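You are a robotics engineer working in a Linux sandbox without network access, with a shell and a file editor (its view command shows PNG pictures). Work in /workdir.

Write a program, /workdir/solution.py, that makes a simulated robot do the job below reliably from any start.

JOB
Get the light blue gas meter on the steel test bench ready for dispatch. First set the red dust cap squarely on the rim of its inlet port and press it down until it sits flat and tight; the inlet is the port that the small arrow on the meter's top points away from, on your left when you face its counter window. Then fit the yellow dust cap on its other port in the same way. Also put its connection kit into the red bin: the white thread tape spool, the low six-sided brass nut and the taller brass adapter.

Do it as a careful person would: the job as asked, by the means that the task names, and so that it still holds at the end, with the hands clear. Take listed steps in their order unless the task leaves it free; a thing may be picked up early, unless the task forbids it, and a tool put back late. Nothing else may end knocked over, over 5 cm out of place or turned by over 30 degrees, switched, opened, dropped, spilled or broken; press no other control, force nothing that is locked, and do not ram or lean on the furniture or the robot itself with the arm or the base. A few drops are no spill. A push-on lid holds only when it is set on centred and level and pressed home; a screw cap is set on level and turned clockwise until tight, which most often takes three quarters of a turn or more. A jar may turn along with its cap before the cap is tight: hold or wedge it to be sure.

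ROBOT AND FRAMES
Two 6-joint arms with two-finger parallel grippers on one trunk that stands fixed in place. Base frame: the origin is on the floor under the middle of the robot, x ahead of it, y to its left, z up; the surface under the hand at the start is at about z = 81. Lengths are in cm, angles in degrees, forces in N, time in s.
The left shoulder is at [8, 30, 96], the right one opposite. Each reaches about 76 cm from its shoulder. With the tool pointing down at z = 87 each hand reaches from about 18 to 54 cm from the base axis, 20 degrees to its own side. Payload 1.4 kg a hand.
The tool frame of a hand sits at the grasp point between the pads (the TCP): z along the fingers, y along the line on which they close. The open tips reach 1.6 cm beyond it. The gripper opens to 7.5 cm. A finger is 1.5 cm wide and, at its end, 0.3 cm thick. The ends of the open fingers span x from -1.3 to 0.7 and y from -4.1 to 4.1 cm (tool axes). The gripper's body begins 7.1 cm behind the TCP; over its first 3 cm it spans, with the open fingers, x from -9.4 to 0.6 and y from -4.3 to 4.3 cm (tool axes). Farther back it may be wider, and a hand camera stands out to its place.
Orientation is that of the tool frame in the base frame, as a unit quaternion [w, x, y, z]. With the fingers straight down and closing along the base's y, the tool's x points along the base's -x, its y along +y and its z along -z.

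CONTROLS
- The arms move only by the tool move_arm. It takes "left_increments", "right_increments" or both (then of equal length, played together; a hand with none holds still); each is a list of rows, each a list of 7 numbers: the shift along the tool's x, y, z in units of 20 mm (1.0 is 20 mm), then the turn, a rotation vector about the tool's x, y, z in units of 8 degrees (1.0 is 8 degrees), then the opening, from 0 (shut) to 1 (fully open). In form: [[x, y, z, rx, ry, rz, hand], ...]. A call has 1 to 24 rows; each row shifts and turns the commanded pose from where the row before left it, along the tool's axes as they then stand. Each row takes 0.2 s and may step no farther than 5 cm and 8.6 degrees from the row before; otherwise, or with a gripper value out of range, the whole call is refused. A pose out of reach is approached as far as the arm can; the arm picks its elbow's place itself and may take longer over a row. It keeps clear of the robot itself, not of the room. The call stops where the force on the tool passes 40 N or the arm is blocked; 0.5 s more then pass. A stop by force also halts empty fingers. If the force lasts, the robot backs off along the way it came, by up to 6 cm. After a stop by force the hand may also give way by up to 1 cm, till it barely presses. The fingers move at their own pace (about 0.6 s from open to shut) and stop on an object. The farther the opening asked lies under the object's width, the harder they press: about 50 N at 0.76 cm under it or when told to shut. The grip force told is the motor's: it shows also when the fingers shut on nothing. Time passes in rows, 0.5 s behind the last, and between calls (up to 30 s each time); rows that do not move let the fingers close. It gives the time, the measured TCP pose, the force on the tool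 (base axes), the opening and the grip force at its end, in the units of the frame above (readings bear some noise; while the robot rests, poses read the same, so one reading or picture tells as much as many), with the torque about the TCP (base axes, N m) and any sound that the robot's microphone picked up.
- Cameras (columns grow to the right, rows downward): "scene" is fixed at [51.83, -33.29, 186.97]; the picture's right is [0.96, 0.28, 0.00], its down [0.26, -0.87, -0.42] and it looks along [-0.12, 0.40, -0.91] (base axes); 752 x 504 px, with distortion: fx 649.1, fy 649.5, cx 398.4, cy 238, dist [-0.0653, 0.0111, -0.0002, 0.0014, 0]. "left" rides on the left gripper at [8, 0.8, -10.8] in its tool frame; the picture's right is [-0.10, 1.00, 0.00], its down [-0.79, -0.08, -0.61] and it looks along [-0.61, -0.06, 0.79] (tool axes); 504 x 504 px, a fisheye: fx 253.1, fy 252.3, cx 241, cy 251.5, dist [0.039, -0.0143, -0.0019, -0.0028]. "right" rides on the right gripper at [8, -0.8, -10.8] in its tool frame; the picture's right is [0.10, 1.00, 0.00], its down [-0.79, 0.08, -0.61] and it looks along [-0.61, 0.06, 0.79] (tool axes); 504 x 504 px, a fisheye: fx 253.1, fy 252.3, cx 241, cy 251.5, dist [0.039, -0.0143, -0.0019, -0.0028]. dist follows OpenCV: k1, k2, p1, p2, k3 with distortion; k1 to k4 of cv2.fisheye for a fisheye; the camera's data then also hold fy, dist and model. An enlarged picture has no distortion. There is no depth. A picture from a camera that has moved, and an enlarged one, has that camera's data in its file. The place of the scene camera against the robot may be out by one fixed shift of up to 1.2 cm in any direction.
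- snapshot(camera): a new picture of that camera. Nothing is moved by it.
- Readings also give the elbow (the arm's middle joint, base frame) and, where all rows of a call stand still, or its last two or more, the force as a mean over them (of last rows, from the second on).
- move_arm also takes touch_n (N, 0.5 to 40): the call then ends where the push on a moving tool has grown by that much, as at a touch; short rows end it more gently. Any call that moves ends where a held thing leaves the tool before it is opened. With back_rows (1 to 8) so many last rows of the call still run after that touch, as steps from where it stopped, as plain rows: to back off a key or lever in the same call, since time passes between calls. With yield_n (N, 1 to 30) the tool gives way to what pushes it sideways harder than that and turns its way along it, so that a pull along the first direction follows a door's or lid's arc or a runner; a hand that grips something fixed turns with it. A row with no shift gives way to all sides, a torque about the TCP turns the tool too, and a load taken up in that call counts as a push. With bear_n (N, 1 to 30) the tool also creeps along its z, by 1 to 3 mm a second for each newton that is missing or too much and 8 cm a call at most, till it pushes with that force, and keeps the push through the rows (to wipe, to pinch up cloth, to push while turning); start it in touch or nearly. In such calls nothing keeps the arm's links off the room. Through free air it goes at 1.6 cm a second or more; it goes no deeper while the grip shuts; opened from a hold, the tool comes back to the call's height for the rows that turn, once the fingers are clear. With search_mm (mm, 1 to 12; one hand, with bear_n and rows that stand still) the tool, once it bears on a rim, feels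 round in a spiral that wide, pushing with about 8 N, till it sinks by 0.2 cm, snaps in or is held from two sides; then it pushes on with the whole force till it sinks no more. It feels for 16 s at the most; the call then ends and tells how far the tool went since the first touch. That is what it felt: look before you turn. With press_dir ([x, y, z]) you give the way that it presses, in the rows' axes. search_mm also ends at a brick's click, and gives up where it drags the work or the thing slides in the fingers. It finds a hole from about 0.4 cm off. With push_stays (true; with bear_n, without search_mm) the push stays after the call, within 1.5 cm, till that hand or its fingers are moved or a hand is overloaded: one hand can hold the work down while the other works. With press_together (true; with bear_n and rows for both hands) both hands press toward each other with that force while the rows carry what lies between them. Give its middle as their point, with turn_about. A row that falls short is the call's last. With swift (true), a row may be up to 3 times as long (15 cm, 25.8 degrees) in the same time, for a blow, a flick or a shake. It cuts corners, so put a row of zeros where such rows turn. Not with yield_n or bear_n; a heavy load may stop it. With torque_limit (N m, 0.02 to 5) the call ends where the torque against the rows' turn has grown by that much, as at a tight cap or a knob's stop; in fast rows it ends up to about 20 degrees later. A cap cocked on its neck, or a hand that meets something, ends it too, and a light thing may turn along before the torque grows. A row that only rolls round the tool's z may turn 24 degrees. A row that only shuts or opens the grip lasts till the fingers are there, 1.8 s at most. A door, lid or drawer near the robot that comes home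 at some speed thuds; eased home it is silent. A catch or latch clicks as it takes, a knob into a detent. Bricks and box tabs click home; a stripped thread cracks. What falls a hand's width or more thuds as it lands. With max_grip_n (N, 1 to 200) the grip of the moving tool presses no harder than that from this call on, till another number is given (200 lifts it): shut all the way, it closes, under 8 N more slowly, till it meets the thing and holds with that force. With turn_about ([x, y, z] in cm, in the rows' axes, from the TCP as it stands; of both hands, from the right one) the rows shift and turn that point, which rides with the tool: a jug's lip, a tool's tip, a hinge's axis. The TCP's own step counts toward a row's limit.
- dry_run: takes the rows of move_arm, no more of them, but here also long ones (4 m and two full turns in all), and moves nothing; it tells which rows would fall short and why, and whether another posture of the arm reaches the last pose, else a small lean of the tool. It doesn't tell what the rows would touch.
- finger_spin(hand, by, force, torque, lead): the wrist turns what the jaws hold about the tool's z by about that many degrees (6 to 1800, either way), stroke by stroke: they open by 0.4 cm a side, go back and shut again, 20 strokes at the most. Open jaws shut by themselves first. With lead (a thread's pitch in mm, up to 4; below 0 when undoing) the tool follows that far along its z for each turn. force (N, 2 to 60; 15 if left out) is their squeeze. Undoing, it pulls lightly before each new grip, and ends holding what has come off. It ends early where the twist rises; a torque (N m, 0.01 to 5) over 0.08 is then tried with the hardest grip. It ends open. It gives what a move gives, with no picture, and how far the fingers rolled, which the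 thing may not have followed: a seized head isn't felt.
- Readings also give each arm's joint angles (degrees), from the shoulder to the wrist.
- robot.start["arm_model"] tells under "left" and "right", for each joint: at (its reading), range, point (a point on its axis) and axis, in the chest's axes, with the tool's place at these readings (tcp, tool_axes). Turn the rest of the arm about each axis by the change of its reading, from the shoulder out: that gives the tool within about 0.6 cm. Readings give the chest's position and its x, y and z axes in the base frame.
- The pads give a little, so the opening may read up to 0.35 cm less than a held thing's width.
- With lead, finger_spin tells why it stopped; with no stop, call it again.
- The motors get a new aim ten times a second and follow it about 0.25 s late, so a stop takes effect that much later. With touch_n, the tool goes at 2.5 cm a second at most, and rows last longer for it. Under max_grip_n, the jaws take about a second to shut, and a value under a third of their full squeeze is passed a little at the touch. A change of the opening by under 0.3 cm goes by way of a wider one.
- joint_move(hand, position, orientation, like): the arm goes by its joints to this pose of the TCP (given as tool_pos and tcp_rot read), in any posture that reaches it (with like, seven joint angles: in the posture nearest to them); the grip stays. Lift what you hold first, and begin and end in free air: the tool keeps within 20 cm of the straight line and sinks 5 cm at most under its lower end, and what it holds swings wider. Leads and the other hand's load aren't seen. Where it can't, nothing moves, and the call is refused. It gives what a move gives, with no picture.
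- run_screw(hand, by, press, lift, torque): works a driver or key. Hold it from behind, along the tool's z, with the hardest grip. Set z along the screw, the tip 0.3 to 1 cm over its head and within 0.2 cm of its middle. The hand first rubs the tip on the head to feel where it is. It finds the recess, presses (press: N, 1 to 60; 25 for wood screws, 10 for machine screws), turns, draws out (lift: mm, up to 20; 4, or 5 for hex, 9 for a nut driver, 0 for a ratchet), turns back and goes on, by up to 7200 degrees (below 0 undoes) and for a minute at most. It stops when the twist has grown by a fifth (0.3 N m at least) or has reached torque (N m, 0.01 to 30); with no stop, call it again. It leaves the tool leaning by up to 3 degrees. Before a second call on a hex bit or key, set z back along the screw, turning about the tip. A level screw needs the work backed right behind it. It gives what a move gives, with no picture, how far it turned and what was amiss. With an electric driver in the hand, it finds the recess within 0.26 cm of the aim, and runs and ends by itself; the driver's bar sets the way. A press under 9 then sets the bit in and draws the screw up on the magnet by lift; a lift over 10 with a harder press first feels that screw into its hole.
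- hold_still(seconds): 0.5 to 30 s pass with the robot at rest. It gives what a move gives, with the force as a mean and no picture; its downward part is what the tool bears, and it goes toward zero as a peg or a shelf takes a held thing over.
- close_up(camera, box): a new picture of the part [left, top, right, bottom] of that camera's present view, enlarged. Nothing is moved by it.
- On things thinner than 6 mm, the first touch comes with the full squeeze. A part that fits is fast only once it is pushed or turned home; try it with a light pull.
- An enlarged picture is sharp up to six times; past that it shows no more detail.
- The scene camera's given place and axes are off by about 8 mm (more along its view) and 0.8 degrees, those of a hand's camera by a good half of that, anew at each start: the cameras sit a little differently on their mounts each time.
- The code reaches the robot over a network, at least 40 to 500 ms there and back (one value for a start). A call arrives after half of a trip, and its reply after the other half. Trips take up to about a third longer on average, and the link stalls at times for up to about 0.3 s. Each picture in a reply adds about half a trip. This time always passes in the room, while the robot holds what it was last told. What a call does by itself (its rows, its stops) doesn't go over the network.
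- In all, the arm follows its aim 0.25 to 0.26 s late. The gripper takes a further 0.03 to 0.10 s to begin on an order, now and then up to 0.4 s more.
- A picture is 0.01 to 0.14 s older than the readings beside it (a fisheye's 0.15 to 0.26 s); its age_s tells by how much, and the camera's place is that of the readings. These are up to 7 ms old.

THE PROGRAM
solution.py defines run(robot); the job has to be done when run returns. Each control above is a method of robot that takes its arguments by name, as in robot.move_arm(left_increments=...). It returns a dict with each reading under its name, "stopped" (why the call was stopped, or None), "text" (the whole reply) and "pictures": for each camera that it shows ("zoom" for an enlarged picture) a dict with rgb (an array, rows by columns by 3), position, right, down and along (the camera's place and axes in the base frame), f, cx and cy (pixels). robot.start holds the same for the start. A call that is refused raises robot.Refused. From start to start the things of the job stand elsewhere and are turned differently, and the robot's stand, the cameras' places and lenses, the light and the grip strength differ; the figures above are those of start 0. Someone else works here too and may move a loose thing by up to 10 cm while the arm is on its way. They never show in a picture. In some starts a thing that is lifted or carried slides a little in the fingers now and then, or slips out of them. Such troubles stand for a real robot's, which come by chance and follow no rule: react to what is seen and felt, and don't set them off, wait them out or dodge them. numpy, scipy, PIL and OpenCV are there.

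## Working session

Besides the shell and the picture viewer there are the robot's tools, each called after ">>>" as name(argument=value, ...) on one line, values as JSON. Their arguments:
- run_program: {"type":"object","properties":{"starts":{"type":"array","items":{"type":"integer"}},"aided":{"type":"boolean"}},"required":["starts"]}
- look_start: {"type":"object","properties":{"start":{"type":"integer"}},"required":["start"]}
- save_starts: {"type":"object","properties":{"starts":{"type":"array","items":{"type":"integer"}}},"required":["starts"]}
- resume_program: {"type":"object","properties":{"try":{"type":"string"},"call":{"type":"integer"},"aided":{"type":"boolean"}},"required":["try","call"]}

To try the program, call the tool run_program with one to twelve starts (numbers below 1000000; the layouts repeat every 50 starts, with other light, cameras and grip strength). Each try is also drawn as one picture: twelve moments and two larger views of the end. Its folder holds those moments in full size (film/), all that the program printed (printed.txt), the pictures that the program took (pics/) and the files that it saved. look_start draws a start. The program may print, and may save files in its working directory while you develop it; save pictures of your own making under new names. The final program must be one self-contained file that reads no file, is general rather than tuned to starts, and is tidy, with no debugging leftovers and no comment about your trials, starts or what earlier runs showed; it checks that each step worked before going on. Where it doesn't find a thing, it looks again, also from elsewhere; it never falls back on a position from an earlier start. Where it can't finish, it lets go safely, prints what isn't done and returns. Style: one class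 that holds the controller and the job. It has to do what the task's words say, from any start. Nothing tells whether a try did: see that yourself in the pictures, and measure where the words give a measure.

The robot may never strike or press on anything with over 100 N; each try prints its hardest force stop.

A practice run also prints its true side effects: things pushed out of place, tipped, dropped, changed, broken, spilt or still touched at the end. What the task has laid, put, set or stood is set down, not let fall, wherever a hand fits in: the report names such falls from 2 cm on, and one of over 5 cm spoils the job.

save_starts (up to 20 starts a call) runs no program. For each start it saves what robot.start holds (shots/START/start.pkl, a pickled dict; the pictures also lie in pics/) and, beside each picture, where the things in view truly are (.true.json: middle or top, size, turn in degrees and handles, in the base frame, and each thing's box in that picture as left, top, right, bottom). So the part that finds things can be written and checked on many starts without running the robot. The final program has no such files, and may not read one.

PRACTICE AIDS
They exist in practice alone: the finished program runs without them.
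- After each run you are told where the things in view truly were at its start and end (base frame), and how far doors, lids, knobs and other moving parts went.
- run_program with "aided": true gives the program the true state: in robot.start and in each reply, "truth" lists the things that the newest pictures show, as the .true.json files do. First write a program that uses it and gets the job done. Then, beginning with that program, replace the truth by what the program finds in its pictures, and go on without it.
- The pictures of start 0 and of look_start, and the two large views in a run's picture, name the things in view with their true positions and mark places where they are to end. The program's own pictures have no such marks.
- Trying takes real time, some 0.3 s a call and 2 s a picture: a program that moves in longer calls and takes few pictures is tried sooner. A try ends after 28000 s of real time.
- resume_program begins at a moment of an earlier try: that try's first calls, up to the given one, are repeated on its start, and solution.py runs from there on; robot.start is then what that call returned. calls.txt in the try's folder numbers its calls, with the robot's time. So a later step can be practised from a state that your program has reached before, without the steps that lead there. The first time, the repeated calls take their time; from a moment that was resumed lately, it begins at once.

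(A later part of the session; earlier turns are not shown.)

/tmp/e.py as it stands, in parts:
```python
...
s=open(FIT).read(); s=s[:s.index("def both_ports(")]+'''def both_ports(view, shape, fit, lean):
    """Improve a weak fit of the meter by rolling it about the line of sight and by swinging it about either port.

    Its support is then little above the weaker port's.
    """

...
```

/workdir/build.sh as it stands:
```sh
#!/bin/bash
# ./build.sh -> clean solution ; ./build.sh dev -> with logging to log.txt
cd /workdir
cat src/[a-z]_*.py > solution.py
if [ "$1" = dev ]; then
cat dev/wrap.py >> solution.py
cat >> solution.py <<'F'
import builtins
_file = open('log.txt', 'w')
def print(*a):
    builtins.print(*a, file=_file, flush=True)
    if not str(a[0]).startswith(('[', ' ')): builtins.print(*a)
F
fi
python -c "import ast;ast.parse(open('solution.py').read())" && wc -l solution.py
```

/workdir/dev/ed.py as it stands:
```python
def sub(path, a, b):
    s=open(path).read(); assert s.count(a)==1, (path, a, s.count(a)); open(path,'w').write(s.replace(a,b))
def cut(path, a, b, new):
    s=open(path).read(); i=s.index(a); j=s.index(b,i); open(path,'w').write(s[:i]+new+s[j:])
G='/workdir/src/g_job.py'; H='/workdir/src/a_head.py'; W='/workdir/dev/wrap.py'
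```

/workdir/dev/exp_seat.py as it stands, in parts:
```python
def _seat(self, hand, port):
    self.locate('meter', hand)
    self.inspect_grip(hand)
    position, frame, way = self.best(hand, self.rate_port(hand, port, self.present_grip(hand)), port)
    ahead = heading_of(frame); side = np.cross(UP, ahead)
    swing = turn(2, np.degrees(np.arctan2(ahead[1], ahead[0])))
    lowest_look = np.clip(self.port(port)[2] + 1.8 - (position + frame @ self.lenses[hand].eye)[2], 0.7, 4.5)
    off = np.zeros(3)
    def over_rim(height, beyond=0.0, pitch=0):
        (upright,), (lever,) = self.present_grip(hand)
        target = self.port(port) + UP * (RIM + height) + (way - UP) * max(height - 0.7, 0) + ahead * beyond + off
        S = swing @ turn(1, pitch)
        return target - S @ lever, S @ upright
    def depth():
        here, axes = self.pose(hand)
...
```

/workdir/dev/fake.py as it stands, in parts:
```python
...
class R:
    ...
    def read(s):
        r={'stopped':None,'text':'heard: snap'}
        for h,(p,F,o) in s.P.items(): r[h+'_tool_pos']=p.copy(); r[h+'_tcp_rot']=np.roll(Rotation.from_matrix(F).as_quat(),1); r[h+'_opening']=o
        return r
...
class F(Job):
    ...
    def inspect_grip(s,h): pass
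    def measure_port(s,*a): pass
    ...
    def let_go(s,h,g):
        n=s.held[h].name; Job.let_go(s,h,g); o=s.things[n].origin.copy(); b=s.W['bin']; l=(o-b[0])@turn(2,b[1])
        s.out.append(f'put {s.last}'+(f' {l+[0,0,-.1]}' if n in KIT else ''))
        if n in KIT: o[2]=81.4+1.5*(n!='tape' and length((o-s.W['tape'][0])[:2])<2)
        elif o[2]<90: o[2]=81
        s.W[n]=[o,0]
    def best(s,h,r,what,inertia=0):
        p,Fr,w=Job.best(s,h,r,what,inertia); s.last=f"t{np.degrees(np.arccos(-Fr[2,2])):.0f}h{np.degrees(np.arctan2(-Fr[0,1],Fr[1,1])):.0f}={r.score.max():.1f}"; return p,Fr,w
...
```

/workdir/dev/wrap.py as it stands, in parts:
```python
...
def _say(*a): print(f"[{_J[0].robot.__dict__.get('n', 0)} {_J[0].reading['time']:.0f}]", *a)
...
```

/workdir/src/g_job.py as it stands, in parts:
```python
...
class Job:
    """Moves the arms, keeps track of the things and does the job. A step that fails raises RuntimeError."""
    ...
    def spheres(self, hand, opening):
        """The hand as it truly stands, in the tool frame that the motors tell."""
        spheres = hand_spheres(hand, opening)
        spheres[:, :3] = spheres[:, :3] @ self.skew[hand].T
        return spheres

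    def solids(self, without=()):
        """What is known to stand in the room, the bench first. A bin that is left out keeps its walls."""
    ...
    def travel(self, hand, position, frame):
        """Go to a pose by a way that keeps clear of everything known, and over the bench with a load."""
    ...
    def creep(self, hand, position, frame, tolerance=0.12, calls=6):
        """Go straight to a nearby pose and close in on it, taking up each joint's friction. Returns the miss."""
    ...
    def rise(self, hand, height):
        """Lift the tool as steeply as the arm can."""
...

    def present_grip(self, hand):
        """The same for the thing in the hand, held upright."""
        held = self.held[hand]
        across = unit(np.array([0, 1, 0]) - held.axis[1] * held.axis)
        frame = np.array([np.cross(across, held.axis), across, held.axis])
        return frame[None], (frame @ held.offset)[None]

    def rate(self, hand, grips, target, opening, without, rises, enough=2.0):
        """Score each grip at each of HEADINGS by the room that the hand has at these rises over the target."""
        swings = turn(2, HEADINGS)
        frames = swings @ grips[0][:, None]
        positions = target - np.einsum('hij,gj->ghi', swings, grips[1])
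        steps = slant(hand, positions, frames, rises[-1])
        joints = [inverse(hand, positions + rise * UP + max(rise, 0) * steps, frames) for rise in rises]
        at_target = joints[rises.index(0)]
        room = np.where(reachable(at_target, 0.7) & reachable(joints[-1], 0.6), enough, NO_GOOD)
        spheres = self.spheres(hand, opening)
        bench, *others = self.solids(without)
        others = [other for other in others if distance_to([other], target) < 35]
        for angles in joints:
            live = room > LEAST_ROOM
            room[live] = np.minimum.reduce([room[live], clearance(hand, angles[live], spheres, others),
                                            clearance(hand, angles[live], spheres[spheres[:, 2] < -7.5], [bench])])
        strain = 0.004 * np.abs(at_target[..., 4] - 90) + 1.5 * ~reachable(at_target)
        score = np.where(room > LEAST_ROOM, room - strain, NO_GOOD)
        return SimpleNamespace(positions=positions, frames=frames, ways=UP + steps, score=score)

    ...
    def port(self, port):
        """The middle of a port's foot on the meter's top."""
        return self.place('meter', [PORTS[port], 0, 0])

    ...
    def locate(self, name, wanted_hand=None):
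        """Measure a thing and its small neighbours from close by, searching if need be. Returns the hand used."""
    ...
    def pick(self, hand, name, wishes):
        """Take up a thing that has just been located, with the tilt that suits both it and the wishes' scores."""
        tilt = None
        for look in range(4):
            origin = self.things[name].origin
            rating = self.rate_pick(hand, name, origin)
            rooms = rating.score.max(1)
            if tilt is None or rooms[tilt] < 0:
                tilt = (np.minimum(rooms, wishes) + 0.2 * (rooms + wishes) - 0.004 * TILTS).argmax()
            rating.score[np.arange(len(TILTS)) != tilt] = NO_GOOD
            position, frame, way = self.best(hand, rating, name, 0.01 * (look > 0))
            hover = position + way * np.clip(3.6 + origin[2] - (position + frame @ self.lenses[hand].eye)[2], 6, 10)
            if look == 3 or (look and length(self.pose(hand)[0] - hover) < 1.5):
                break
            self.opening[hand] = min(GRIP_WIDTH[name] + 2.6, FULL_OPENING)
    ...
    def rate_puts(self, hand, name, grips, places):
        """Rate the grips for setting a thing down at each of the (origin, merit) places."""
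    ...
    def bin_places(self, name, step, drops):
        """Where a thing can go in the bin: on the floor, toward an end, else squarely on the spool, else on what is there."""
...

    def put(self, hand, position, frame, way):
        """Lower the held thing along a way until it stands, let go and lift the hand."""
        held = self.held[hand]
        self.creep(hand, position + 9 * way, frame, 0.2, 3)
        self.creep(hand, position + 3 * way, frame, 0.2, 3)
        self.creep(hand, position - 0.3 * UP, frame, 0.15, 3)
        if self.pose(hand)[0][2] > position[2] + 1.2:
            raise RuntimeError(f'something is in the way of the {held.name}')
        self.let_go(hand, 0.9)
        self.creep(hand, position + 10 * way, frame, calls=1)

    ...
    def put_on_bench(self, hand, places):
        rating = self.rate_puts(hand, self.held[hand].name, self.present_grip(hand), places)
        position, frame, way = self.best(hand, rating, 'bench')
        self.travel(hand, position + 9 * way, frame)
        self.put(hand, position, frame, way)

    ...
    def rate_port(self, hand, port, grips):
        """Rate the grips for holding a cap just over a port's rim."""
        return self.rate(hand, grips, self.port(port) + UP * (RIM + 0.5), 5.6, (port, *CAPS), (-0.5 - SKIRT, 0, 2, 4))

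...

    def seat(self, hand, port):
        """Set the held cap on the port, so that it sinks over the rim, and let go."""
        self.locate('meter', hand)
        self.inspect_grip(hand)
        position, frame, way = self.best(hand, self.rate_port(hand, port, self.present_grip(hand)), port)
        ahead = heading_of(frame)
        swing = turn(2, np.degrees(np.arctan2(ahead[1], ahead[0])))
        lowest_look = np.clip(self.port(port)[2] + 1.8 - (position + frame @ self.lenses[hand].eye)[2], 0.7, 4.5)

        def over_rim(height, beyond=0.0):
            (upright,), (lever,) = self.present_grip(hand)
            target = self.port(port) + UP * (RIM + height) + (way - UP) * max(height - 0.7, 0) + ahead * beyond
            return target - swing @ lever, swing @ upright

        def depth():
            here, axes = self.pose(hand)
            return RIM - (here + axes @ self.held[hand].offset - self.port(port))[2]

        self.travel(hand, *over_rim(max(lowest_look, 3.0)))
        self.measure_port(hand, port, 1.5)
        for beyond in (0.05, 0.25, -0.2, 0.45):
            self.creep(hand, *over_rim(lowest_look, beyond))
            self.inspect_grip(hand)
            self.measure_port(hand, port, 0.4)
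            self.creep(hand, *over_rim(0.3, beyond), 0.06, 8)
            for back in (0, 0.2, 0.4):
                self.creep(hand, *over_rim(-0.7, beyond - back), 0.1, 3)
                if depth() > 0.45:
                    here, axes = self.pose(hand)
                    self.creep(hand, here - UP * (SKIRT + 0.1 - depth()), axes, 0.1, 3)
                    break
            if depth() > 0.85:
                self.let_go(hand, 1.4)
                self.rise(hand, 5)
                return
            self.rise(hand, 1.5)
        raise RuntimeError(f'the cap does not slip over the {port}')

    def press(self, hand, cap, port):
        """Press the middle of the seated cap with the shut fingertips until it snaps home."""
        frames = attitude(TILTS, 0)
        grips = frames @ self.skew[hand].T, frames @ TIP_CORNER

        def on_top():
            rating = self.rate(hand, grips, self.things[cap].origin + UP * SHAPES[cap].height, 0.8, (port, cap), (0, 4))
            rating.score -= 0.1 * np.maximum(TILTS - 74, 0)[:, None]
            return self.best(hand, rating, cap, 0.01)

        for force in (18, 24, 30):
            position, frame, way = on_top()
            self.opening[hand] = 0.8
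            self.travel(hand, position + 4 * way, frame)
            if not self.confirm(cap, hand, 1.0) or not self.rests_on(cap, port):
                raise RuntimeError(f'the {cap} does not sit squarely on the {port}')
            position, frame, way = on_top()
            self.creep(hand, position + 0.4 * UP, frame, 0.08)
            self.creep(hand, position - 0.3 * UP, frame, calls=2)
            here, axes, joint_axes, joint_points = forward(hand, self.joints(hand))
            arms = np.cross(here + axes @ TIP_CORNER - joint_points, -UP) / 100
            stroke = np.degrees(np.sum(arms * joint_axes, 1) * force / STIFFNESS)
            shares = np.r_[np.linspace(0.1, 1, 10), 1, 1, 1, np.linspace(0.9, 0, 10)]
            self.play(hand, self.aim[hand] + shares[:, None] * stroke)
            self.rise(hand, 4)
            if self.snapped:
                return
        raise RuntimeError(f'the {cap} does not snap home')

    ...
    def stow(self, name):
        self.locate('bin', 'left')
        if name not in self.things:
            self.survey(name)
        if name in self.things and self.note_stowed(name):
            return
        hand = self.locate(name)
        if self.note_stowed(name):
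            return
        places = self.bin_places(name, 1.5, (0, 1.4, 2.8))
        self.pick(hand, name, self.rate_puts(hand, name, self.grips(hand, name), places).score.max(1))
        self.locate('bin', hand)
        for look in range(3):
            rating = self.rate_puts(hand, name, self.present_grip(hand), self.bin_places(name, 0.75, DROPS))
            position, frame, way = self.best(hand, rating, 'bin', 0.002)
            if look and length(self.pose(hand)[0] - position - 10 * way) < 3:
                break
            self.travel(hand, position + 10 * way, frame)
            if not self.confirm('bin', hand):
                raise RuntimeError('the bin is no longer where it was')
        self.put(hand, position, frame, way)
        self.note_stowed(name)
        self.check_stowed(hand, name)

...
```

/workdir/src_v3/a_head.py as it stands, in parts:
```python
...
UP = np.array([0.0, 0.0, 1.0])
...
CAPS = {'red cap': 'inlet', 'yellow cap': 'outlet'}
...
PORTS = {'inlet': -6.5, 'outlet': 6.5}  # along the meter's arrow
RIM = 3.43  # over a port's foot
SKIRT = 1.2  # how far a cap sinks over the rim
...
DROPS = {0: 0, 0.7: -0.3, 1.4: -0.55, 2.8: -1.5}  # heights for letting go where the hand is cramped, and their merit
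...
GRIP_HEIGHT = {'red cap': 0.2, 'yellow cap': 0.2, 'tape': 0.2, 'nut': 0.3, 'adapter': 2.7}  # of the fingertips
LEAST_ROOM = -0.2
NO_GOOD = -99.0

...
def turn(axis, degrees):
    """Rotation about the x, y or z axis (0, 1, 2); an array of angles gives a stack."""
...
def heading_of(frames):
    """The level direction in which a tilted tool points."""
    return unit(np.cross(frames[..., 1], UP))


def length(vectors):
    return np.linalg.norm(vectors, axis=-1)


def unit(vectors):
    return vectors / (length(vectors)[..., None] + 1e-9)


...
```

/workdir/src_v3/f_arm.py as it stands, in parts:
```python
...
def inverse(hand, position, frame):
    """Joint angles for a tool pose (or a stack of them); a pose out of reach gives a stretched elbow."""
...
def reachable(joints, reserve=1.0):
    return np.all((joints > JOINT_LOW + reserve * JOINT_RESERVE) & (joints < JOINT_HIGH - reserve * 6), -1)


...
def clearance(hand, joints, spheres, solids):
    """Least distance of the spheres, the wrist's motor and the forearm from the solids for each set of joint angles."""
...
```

>>> run_program(starts=[10,16], aided=true)

```text
start 10: the program ran to its end; ended at 948 s after 675 calls; force stops 0; side effects: meter cap in is still touched; picture: runs/024_start10/film.png
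truly, at the start (base frame, cm): gas meter middle [63.7, -10.3, 95.0], turned -92.0 degrees; thread tape middle [51.7, 5.6, 81.7], turned 10.0 degrees; flat-cell bin middle [62.4, 18.6, 85.0], turned -179.0 degrees; union nut middle [52.9, 17.7, 81.9], turned -86.0 degrees; brass adapter middle [48.2, 31.0, 83.0], turned -125.0 degrees; dust cap middle [51.0, -32.0, 81.8], turned -90.0 degrees; dust cap middle [53.0, -26.0, 81.8], turned -90.0 degrees; clamp button middle [44.6, 42.5, 76.7], slid to -0.0 (shut 0.0, open 0.4); left flap latch middle [46.4, 36.8, 58.4], slid to 0.0 (shut 0.0, open 2.0); flow nozzle middle [74.5, 25.8, 83.1], turned -90.0 degrees; jack knob middle [74.5, -23.0, 85.2], turned to 1079.3 degrees (shut 0.0, open 1080.0); flow nozzle middle [74.0, 18.8, 83.1], turned -70.0 degrees; blanking cap middle [75.0, -42.0, 81.3], turned -90.0 degrees; worn gasket middle [73.5, 8.8, 81.1], turned -90.0 degrees; gasket middle [75.0, -11.2, 81.1], turned -90.0 degrees; pipe clamp middle [74.9, -51.2, 81.7], turned 110.0 degrees
truly, at the end (base frame, cm): gas meter middle [63.7, -9.9, 95.0], turned -92.0 degrees; thread tape middle [51.7, 5.6, 81.7], turned 10.0 degrees; flat-cell bin middle [62.4, 18.6, 85.0], turned -179.0 degrees; union nut middle [52.9, 17.7, 81.9], turned -86.0 degrees; brass adapter middle [48.2, 31.0, 83.0], turned -125.0 degrees; dust cap middle [64.1, -3.6, 113.2], turned -157.0 degrees; pipe sealing head middle [80.5, -23.0, 119.6], slid to 0.33 (shut 0.0, open 0.9); clamp button middle [44.6, 42.5, 76.7], slid to -0.0 (shut 0.0, open 0.4); gas meter middle [87.0, -24.5, 104.0], turned 0.0 degrees; gasket middle [75.0, -11.2, 81.1], turned -90.0 degrees; jack knob middle [74.5, -23.0, 85.2], turned to 1079.3 degrees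 (shut 0.0, open 1080.0); worn gasket middle [73.5, 8.8, 81.1], turned -90.0 degrees; jack link middle [87.0, -15.8, 86.2], turned to -0.0 degrees (shut -10.0, open 1.0); jack link middle [87.0, -16.4, 86.2], turned to -0.0 degrees (shut -10.0, open 1.0); jack plate middle [87.0, -23.0, 89.7], slid to 2.4 (shut 0.0, open 2.4); flow nozzle middle [74.0, 18.8, 83.1], turned -70.0 degrees
truly, parts that move: clamp button slides from 0 (shut) to 4 (open) mm: -0 at the start, -0 to -0 on the way, -0 at the end; left flap latch slides from 0 (shut) to 20 (open) mm: 0 at the start, 0 to 0 on the way, 0 at the end; jack knob turns from 0 (shut) to 1080 (open) degrees: 1079.3 at the start, 1079.3 to 1079.3 on the way, 1079.3 at the end; pipe sealing head slides from 0 (shut) to 9 (open) mm: 3.3 at the start, 3.3 to 3.3 on the way, 3.3 at the end; jack plate slides from 0 (shut) to 24 (open) mm: 24 at the start, 24 to 24 on the way, 24 at the end; jack link turns from -10 (shut) to 1 (open) degrees: -0 at the start, -0 to -0 on the way, -0 at the end; jack link turns from -10 (shut) to 1 (open) degrees: -0 at the start, -0 to -0 on the way, -0 at the end; jack link turns from -10 (shut) to 1 (open) degrees: -0 at the start, -0 to -0 on the way, -0 at the end
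tilt r at [ 63.4  -3.9 113.6] tilt 72 hd 2 op 4.17 lowest 0.9753221956676867 [ 31.  46.  31.  34. 120.   9.]
off 0 0 A: 0 0.71 1.34 | B: 0 0.48 1.19 | C-: 0.71 0.93 1.22 | C+: a pose is out of reach axis [-0.95 -0.02 -0.31]
off 0 0.3 A: None 0.30 0.30 | B: 1 1.26 1.26 | C-: 0.34 0.54 1.31 | C+: a pose is out of reach axis [-0.95 -0.02 -0.32]
off 0 -0.3 A: None 0.08 0.08 | B: 2.5 0.93 1.10 | C-: 0.43 0.61 1.18 | C+: a pose is out of reach axis [-0.95 -0.02 -0.32]
off 0.3 0 A: 2 0.95 1.21 | B: None 0.18 0.18 | C-: 0.58 0.72 1.25 | C+: a pose is out of reach axis [-0.95 -0.02 -0.32]
off -0.3 0 A: 0 0.68 1.17 | B: 0 0.63 1.19 | C-: 0.62 0.87 1.17 | C+: a pose is out of reach axis [-0.95 -0.03 -0.32]
off 0.3 0.3 A: 2 0.55 1.22 | B: 2.5 0.84 1.24 | C-: 0.38 0.46 1.27 | C+: a pose is out of reach axis [-0.95 -0.02 -0.32]
off -0.3 -0.3 A: None 0.20 0.20 | B: 1.5 0.73 1.11 | C-: 0.55 0.84 1.18 | C+: a pose is out of reach axis [-0.95 -0.02 -0.32]
off 0 0.5 A: None 0.15 0.15 | B: 1.5 1.27 1.27 | C-: 0.28 0.63 1.25 | C+: a pose is out of reach axis [-0.95 -0.02 -0.31]
off 0.3 -0.5 A: None 0.01 0.01 | B: None 0.13 0.13 | C-: None 0.30 0.30 | C+: a pose is out of reach axis [-0.95 -0.03 -0.31]
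Traceback (most recent call last):
  File "solution.py", line 1489, in run
    try: job.run()
         ~~~~~~~^^
  File "solution.py", line 1393, in run
    if undone or not self.attempt(cap, self.fit_cap, cap, port):
                     ~~~~~~~~~~~~^^^^^^^^^^^^^^^^^^^^^^^^^^^^^^
  File "solution.py", line 1378, in attempt
    step(*arguments)
    ~~~~^^^^^^^^^^^^
  File "solution.py", line 1451, in g
    r = f(s, *a, **k)
  File "solution.py", line 1309, in fit_cap
    self.seat(hand, port)
    ~~~~~~~~~^^^^^^^^^^^^
  File "solution.py", line 1553, in _seat
    raise SystemError
SystemError

start 16: the program ran to its end; ended at 758 s after 648 calls; force stops 0; side effects: meter cap in is still touched; picture: runs/024_start16/film.png
truly, at the start (base frame, cm): gas meter middle [49.4, -10.6, 95.0], turned -12.0 degrees; thread tape middle [46.6, 6.3, 81.7], turned -3.0 degrees; flat-cell bin middle [59.0, 16.4, 85.0], turned 0.0 degrees; union nut middle [46.1, 21.9, 81.9], turned -141.0 degrees; brass adapter middle [58.8, 39.9, 83.0], turned -163.0 degrees; dust cap middle [46.0, -32.0, 81.8], turned -90.0 degrees; dust cap middle [48.0, -26.0, 81.8], turned -90.0 degrees; clamp button middle [39.6, 42.5, 76.7], slid to -0.0 (shut 0.0, open 0.4); flow nozzle middle [69.5, 27.4, 83.1], turned -90.0 degrees; jack knob middle [69.5, -23.0, 85.2], turned to 1079.3 degrees (shut 0.0, open 1080.0); left flap latch middle [41.4, 36.8, 58.4], slid to 0.0 (shut 0.0, open 2.0); flow nozzle middle [69.0, 20.4, 83.1], turned -70.0 degrees; blanking cap middle [70.0, -42.0, 81.3], turned -90.0 degrees; worn gasket middle [68.5, 10.4, 81.1], turned -90.0 degrees; pipe clamp middle [69.9, -51.2, 81.7], turned 110.0 degrees; gasket middle [70.0, -9.6, 81.1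], turned -90.0 degrees
truly, at the end (base frame, cm): gas meter middle [49.4, -10.5, 95.0], turned -12.0 degrees; thread tape middle [46.6, 6.3, 81.7], turned -3.0 degrees; flat-cell bin middle [59.0, 16.4, 85.0], turned 0.0 degrees; union nut middle [46.1, 21.9, 81.9], turned -141.0 degrees; brass adapter middle [58.8, 39.9, 83.0], turned -163.0 degrees; dust cap middle [43.7, -8.0, 111.8], turned -127.0 degrees; clamp button middle [39.6, 42.5, 76.7], slid to -0.0 (shut 0.0, open 0.4); pipe sealing head middle [75.5, -23.0, 119.6], slid to 0.33 (shut 0.0, open 0.9); jack knob middle [69.5, -23.0, 85.2], turned to 1079.3 degrees (shut 0.0, open 1080.0); gasket middle [70.0, -9.6, 81.1], turned -90.0 degrees; gas meter middle [82.0, -24.5, 104.0], turned 0.0 degrees; worn gasket middle [68.5, 10.4, 81.1], turned -90.0 degrees
truly, parts that move: clamp button slides from 0 (shut) to 4 (open) mm: -0 at the start, -0 to -0 on the way, -0 at the end; jack knob turns from 0 (shut) to 1080 (open) degrees: 1079.3 at the start, 1079.3 to 1079.3 on the way, 1079.3 at the end; left flap latch slides from 0 (shut) to 20 (open) mm: 0 at the start, 0 to 0 on the way, 0 at the end; jack link turns from -10 (shut) to 1 (open) degrees: -0 at the start, -0 to -0 on the way, -0 at the end; jack link turns from -10 (shut) to 1 (open) degrees: -0 at the start, -0 to -0 on the way, -0 at the end; jack plate slides from 0 (shut) to 24 (open) mm: 24 at the start, 24 to 24 on the way, 24 at the end; jack link turns from -10 (shut) to 1 (open) degrees: -0 at the start, -0 to -0 on the way, -0 at the end; jack link turns from -10 (shut) to 1 (open) degrees: -0 at the start, -0 to -0 on the way, -0 at the end
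tilt r at [ 42.8  -8.1 114.5] tilt 37 hd 29 op 4.15 lowest 0.7 [31. 20. 46. 75. 90.  1.]
off 0 0 A: 0 0.68 1.20 | B: 0 0.73 1.17 | C-: 0.93 1.04 1.20 | C+: a pose is out of reach axis [-0.62  0.02 -0.79]
off 0 0.3 A: 0 0.66 1.20 | B: 0 0.77 1.12 | C-: 0.92 0.69 1.24 | C+: a pose is out of reach axis [-0.62  0.01 -0.78]
off 0 -0.3 A: None 0.06 0.06 | B: None 0.05 0.05 | C-: 0.91 0.93 1.22 | C+: None 0.02 0.02 axis [-0.64  0.01 -0.77]
off 0.3 0 A: None -0.03 -0.03 | B: 3 0.98 1.23 | C-: 1.0 1.18 1.18 | C+: None -0.05 -0.05 axis [-0.65  0.01 -0.76]
off -0.3 0 A: 0 0.90 1.13 | B: 0 0.89 1.13 | C-: 0.52 0.67 1.20 | C+: 0.52 0.46 1.08 axis [-0.65  0.01 -0.76]
off 0.3 0.3 A: None 0.10 0.10 | B: None 0.05 0.05 | C-: 0.9 1.11 1.11 | C+: None -0.11 -0.11 axis [-0.67  0.01 -0.74]
off -0.3 -0.3 A: 0 0.62 1.06 | B: 1.5 1.21 1.21 | C-: 0.8 0.77 1.21 | C+: None 0.02 0.02 axis [-0.67  0.01 -0.74]
off 0 0.5 A: None 0.03 0.03 | B: None 0.01 0.01 | C-: 0.97 1.17 1.17 | C+: None -0.01 -0.01 axis [-0.69  0.01 -0.72]
off 0.3 -0.5 A: None -0.07 -0.07 | B: None -0.04 -0.04 | C-: None 0.02 0.02 | C+: None 0.01 0.01 axis [-0.7   0.01 -0.71]
Traceback (most recent call last):
  File "solution.py", line 1489, in run
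    try: job.run()
         ~~~~~~~^^
  File "solution.py", line 1393, in run
    if undone or not self.attempt(cap, self.fit_cap, cap, port):
                     ~~~~~~~~~~~~^^^^^^^^^^^^^^^^^^^^^^^^^^^^^^
  File "solution.py", line 1378, in attempt
    step(*arguments)
    ~~~~^^^^^^^^^^^^
  File "solution.py", line 1451, in g
    r = f(s, *a, **k)
  File "solution.py", line 1309, in fit_cap
    self.seat(hand, port)
    ~~~~~~~~~^^^^^^^^^^^^
  File "solution.py", line 1553, in _seat
    raise SystemError
SystemError
```

```bash
cd /workdir && python - <<'E'
exec(open('/workdir/dev/ed.py').read())
cut(G,'    def seat(self, hand, port):','    def press(self, hand, cap, port):','''    def seat(self, hand, port):
        """Hook the held cap's near edge over the port's rim, level it so that it sinks on, and let go."""
        self.locate('meter', hand)
        self.inspect_grip(hand)
        position, frame, way = self.best(hand, self.rate_port(hand, port, self.present_grip(hand)), port)
        ahead = heading_of(frame)
        heading = np.degrees(np.arctan2(ahead[1], ahead[0]))
        lowest_look = np.clip(self.port(port)[2] + 1.8 - (position + frame @ self.lenses[hand].eye)[2], 1.0, 4.5)

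        def over_rim(height, beyond=0.0, lean=0.0):
            (upright,), (lever,) = self.present_grip(hand)
            target = self.port(port) + UP * (RIM + height) + (way - UP) * max(height - 1, 0) + ahead * beyond
            swing = turn(2, heading) @ turn(1, -lean)
            return target - swing @ lever, swing @ upright

        def has_room(lean):
            joints = inverse(hand, *over_rim(-0.5, 0, lean))
            room = clearance(hand, joints, self.spheres(hand, 4.3), self.solids((port, *CAPS)))
            return reachable(joints, 0.5) and room > LEAST_ROOM

        def depth():
            here, axes = self.pose(hand)
            return RIM - (here + axes @ self.held[hand].offset - self.port(port))[2]

        self.travel(hand, *over_rim(max(lowest_look, 3.0)))
        self.measure_port(hand, port, 1.5)
        for beyond in (0, -0.15, 0.15, -0.3):
            self.creep(hand, *over_rim(lowest_look))
            self.inspect_grip(hand)
            self.measure_port(hand, port, 0.4)
            lean = next(filter(has_room, (8, 6, 4, 2)), 0)
            self.creep(hand, *over_rim(0.6, beyond - 0.7, lean), 0.08, 5)
            for pose in ((-0.6, beyond - 0.7, lean), (-0.7, beyond + 0.3, lean), (-0.8, beyond + 0.15)):
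                self.creep(hand, *over_rim(*pose), 0.1, 2)
            if depth() > 0.4:
                here, axes = self.pose(hand)
                self.creep(hand, here - UP * (SKIRT + 0.1 - depth()), axes, 0.1, 3)
                self.inspect_grip(hand)
            if depth() > 0.8:
                self.let_go(hand, 1.4)
                self.rise(hand, 5)
                return
            self.rise(hand, 2)
        raise RuntimeError(f'the cap does not slip over the {port}')

''')
E
cat >> dev/wrap.py <<'E'
_let_go = Job.let_go
def _logged_let_go(s, hand, gap):
    h = s.held[hand]; p, F = s.pose(hand)
    if h.name in CAPS and p[2] > 100:
        o = p + F @ h.offset; port = min(PORTS, key=lambda k: length(s.port(k) - o))
        _say('seated', h.name, 'off', o - s.port(port) - UP * RIM, 'axis', F @ h.axis)
    _let_go(s, hand, gap)
Job.let_go = _logged_let_go
E
./build.sh dev; (OMP_NUM_THREADS=1 python dev/fake.py 0 0 1 2 3 4 5 6 7 8 9 > /tmp/f0.txt 2>&1 &) ; OMP_NUM_THREADS=1 python dev/fake.py 0 10 11 12 13 14 15 16 17 18 19 > /tmp/f1.txt 2>&1; sleep 10; cat /tmp/f0.txt /tmp/f1.txt
```

```text
1511 solution.py
The meter is capped and its kit is in the bin.
0 18s | red r pick t38h45=1.9 put t37h30=2.0 | yel r pick t57h-5=2.0 put t57h50=1.9 | tap l pick t32h-25=2.0 put t32h-0=0.9 [ 1.5 -1.5 -0. ] | nut l pick t35h-15=1.9 put t35h-10=0.4 [ 1.5 -1.5  1.5] | ada l pick t25h5=2.0 put t25h10=0.6 [-1.5  3.   0.7]
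The meter is capped and its kit is in the bin.
1 16s | red r pick t48h50=1.7 put t47h25=2.0 | yel r pick t63h-5=2.0 put t62h30=2.0 | tap l pick t32h-5=2.0 put t32h-0=0.9 [ 1.5 -1.5  0. ] | nut l pick t30h25=2.0 put t30h-0=0.4 [ 1.5 -1.5  1.5] | ada l pick t32h-15=0.9 put t33h0=0.4 [-1.5  3.   1.4]
The meter is capped and its kit is in the bin.
2 18s | red r pick t10h35=2.0 put t10h-35=2.1 | red r pick t85h-25=1.3 put t85h50=1.3 | yel r pick t52h-5=2.0 put t52h30=2.0 | tap l pick t35h-30=1.5 put t35h-5=0.9 [ 1.5 -1.5  0. ] | nut l pick t32h-5=2.0 put t32h-5=0.4 [ 1.5 -1.5  1.5] | ada l pick t32h20=2.0 put t32h-0=0.4 [-1.5  3.   1.4]
The meter is capped and its kit is in the bin.
3 17s | red r pick t52h45=1.2 put t52h25=2.0 | yel r pick t40h5=2.0 put t40h35=2.0 | tap l pick t32h10=2.0 put t32h0=0.9 [ 1.5 -1.5 -0. ] | nut l pick t32h-25=1.9 put t32h-5=0.4 [ 1.5 -1.5  1.5] | ada l pick t28h25=2.0 put t27h5=0.5 [-1.5  3.  -0. ]
The meter is capped and its kit is in the bin.
4 15s | red r pick t52h45=1.1 put t52h25=2.0 | yel r pick t57h-10=2.0 put t57h10=2.0 | tap l pick t40h-20=2.0 put t40h-10=0.5 [-1.5 -1.5  1.4] | nut l pick t40h-5=1.9 put t40h-10=0.4 [-1.5 -1.5  1.5] | ada l pick t43h5=2.0 put t42h-25=0.2 [-0.7  3.8  0. ]
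The meter is capped and its kit is in the bin.
5 16s | red r pick t57h40=0.6 put t57h25=2.0 | yel r pick t50h-5=2.0 put t50h15=2.0 | tap l pick t32h-25=2.0 put t32h-10=0.9 [ 1.5 -1.5  0. ] | nut l pick t32h-10=1.9 put t32h-15=0.4 [ 1.5 -1.5  1.5] | ada l pick t35h-20=0.8 put t35h-10=0.3 [-1.5  3.   1.4]
The meter is capped and its kit is in the bin.
6 18s | red r pick t10h35=2.0 put t10h-10=2.2 | red r pick t63h15=1.9 put t62h20=2.0 | yel r pick t48h-5=2.0 put t47h30=2.0 | tap l pick t35h-10=2.0 put t35h5=1.0 [-1.5 -1.5 -0. ] | nut l pick t30h-0=2.0 put t30h-0=0.4 [-1.5 -1.5  1.5] | ada l pick t30h25=2.0 put t30h-5=0.5 [1.5 3.  1.4]
The meter is capped and its kit is in the bin.
7 15s | red r pick t57h40=0.6 put t57h25=2.0 | yel r pick t50h-5=2.0 put t50h15=2.0 | tap l pick t38h-25=1.9 put t37h-0=0.7 [ 1.5 -1.5  0. ] | nut l pick t38h15=1.9 put t37h-5=0.4 [ 1.5 -1.5  1.5] | ada l pick t38h10=2.0 put t37h20=0.2 [-0.   3.7  0. ]
The meter is capped and its kit is in the bin.
8 16s | red r pick t35h90=1.9 put t35h15=2.0 | yel r pick t38h-10=2.0 put t37h30=2.0 | tap l pick t32h-20=2.0 put t32h-0=0.9 [ 1.5 -1.5  0. ] | nut l pick t40h-55=0.4 put t40h-5=0.4 [ 1.5 -1.5  1.5] | ada l pick t28h5=2.0 put t27h5=0.5 [-1.5  3.   0. ]
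The meter is capped and its kit is in the bin.
9 16s | red r pick t65h-50=0.6 put t65h30=1.3 | yel r pick t48h-5=2.0 put t47h30=2.0 | tap l pick t38h-45=0.8 put t37h-0=0.8 [-1.5 -1.5 -0. ] | nut l pick t30h-5=1.9 put t30h-0=0.4 [-1.5 -1.5  1.5] | ada l pick t30h25=2.0 put t30h-5=0.5 [1.5 3.  0.7]
The meter is capped and its kit is in the bin.
10 18s | red r pick t20h60=1.9 put t20h-10=2.2 | red r pick t68h15=1.9 put t67h15=2.0 | yel r pick t60h-5=2.0 put t60h15=2.0 | tap l pick t35h10=1.2 put t35h5=0.9 [-1.5 -1.5 -0. ] | nut l pick t40h-0=0.7 put t40h-5=0.4 [-1.5 -1.5  1.5] | ada l pick t32h-0=2.0 put t32h-0=0.3 [1.5 3.  0.7]
The meter is capped and its kit is in the bin.
11 15s | red r pick t55h45=0.8 put t55h25=2.0 | yel r pick t55h-10=2.0 put t55h10=2.0 | tap l pick t38h-10=2.0 put t37h-0=0.8 [ 1.5 -1.5  0. ] | nut l pick t38h25=1.9 put t37h-10=0.4 [ 1.5 -1.5  1.5] | ada l pick t38h15=2.0 put t37h-0=0.2 [-1.5  3.   1.4]
The meter is capped and its kit is in the bin.
12 17s | red r pick t55h45=0.8 put t55h10=1.9 | yel r pick t38h-5=2.0 put t37h20=2.0 | tap l pick t32h-10=2.0 put t32h0=0.9 [ 1.5 -1.5 -0. ] | nut l pick t35h-10=1.9 put t35h-10=0.4 [ 1.5 -1.5  1.5] | ada l pick t28h15=2.0 put t27h5=0.5 [-1.5  3.   0. ]
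The meter is capped and its kit is in the bin.
13 18s | red r pick t10h35=2.0 put t10h-5=2.1 | red r pick t65h-0=1.9 put t65h30=2.0 | yel r pick t48h5=2.0 put t47h35=2.0 | tap l pick t35h-30=1.2 put t35h-5=0.9 [ 1.5 -1.5 -0. ] | nut l pick t32h25=1.9 put t32h-5=0.4 [ 1.5 -1.5  1.5] | ada l pick t25h25=2.0 put t25h10=0.6 [-1.5  3.   0. ]
The meter is capped and its kit is in the bin.
14 19s | red r pick t35h55=1.9 put t35h25=2.0 | yel r pick t52h-5=2.0 put t52h20=2.0 | tap l pick t32h-0=2.0 put t32h10=0.9 [-1.5 -1.5 -0. ] | nut l pick t30h-60=1.9 put t30h10=0.4 [-1.5 -1.5  1.5] | ada l pick t25h20=2.0 put t25h-0=0.6 [1.5 3.  0.7]
The meter is capped and its kit is in the bin.
15 19s | red r pick t10h35=2.0 put t10h-15=2.2 | red r pick t68h15=1.9 put t67h65=1.8 | yel r pick t40h-5=2.0 put t40h35=2.0 | tap l pick t32h-10=2.0 put t32h-0=0.9 [ 1.5 -1.5 -0. ] | nut l pick t32h-45=1.9 put t32h-5=0.4 [ 1.5 -1.5  1.5] | ada l pick t23h25=2.0 put t22h10=0.7 [-1.5  3.  -0. ]
The meter is capped and its kit is in the bin.
16 17s | red r pick t38h75=1.9 put t37h30=2.0 | yel r pick t48h-5=2.0 put t47h20=2.0 | tap l pick t40h-65=0.1 put t40h-0=0.5 [ 1.5 -1.5 -0. ] | nut l pick t35h-20=1.9 put t35h-10=0.4 [ 1.5 -1.5  1.5] | ada l pick t25h10=2.0 put t25h10=0.6 [-1.5  3.   0.7]
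The meter is capped and its kit is in the bin.
17 17s | red r pick t40h50=1.9 put t40h25=2.0 | yel r pick t68h-5=2.0 put t67h-0=1.9 | tap l pick t35h-5=1.7 put t35h-5=0.9 [ 1.5 -1.5 -0. ] | nut l pick t35h-30=1.9 put t35h-10=0.4 [ 1.5 -1.5  1.5] | ada l pick t25h15=2.0 put t25h10=0.6 [-1.5  3.   0.7]
The meter is capped and its kit is in the bin.
18 14s | red r pick t48h80=1.4 put t47h-15=2.2 | red r pick t55h-40=1.6 put t55h20=1.8 | yel r pick t38h-10=2.0 put t37h15=2.0 | tap l pick t40h-25=2.0 put t40h-10=0.2 [ 1.5 -1.5  0. ] | nut l pick t43h-55=1.8 put t42h-5=0.3 [ 1.5 -1.5  1.5] | ada l pick t40h-10=2.0 put t40h10=0.1 [-0.   3.7  0. ]
The meter is capped and its kit is in the bin.
19 15s | red r pick t43h50=1.9 put t42h30=2.0 | yel r pick t78h15=1.9 put t77h-10=1.8 | tap l pick t32h15=2.0 put t32h-0=0.9 [ 1.5 -1.5  0. ] | nut l pick t40h-30=0.7 put t40h-0=0.4 [ 1.5 -1.5  1.5] | ada l pick t32h35=2.0 put t32h-0=0.4 [-1.5  3.   1.4]
```

```bash
cd /workdir && python - <<'E'
exec(open('/workdir/dev/ed.py').read())
cut(G,'    def present_grip(self, hand):','    def rate(self,','''    def present_grip(self, hand, leans=(0,)):
        """The same for the thing in the hand, held upright or leaning toward the hand by these angles."""
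        held = self.held[hand]
        across = unit(np.array([0, 1, 0]) - held.axis[1] * held.axis)
        frames = turn(1, -np.array(leans)) @ np.array([np.cross(across, held.axis), across, held.axis])
        return frames, frames @ held.offset

''')
sub(G,'''            (upright,), (lever,) = self.present_grip(hand)
            target = self.port(port) + UP * (RIM + height) + (way - UP) * max(height - 1, 0) + ahead * beyond
            swing = turn(2, heading) @ turn(1, -lean)
            return target - swing @ lever, swing @ upright
''','''            (grip,), (lever,) = self.present_grip(hand, [lean])
            target = self.port(port) + UP * (RIM + height) + (way - UP) * max(height - 1, 0) + ahead * beyond
            return target - swing @ lever, swing @ grip
''')
sub(G,'''        heading = np.degrees(np.arctan2(ahead[1], ahead[0]))
''','''        swing = turn(2, np.degrees(np.arctan2(ahead[1], ahead[0])))
''')
sub(G,'''    def put(self, hand, position, frame, way):
''','''    def plan_put(self, hand, places, what):
        """The best pose for setting the held thing down at one of the places, and its way up."""
        rating = self.rate_puts(hand, self.held[hand].name, self.present_grip(hand, LEANS), places)
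        rating.score -= 0.05 * np.abs(LEANS)[:, None]
        return self.best(hand, rating, what, 0.002)

    def put(self, hand, position, frame, way):
''')
sub(G,'''        rating = self.rate_puts(hand, self.held[hand].name, self.present_grip(hand), places)
        position, frame, way = self.best(hand, rating, 'bench')
''','''        position, frame, way = self.plan_put(hand, places, 'bench')
''')
sub(G,'''        for look in range(3):
            rating = self.rate_puts(hand, name, self.present_grip(hand), self.bin_places(name, 0.75, DROPS))
            position, frame, way = self.best(hand, rating, 'bin', 0.002)
            if look and length(self.pose(hand)[0] - position - 10 * way) < 3:
''','''        for look in range(4):
            position, frame, way = self.plan_put(hand, self.bin_places(name, 0.75, DROPS), 'bin')
            if look == 3 or (look and length(self.pose(hand)[0] - position - 10 * way) < 3):
''')
sub(H,'''LEAST_ROOM = -0.2
''','''LEANS = np.array([-4, 0, 4, 8])  # by which a thing may be off upright as it is set down
LEAST_ROOM = -0.2
''')
E
./build.sh dev; OMP_NUM_THREADS=1 python dev/fake.py 0 4 18 16
```

```text
1515 solution.py
The meter is capped and its kit is in the bin.
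4 17s | red r pick t52h45=1.1 put t52h25=2.0 | yel r pick t57h-10=2.0 put t57h10=2.0 | tap l pick t40h-20=2.0 put t40h-10=0.5 [-1.5 -1.5  1.4] | nut l pick t40h-5=1.9 put t40h-10=0.4 [-1.5 -1.5  1.5] | ada l pick t43h5=2.0 put t42h-25=0.2 [-0.7  3.8  0. ]
The meter is capped and its kit is in the bin.
18 17s | red r pick t48h80=1.4 put t47h-15=2.2 | red r pick t55h-40=1.6 put t55h20=1.8 | yel r pick t38h-10=2.0 put t37h15=2.0 | tap l pick t40h-25=2.0 put t40h-10=0.2 [ 1.5 -1.5  0. ] | nut l pick t43h-55=1.8 put t42h-5=0.3 [ 1.5 -1.5  1.5] | ada l pick t40h-10=2.0 put t40h10=0.1 [-0.   3.7  0. ]
The meter is capped and its kit is in the bin.
16 22s | red r pick t38h75=1.9 put t37h30=2.0 | yel r pick t48h-5=2.0 put t47h20=2.0 | tap l pick t40h-65=0.1 put t36h-5=0.7 [ 1.5 -1.5 -0. ] | nut l pick t35h-20=1.9 put t35h-10=0.4 [ 1.5 -1.5  1.5] | ada l pick t25h10=2.0 put t25h10=0.6 [-1.5  3.   0.7]
```

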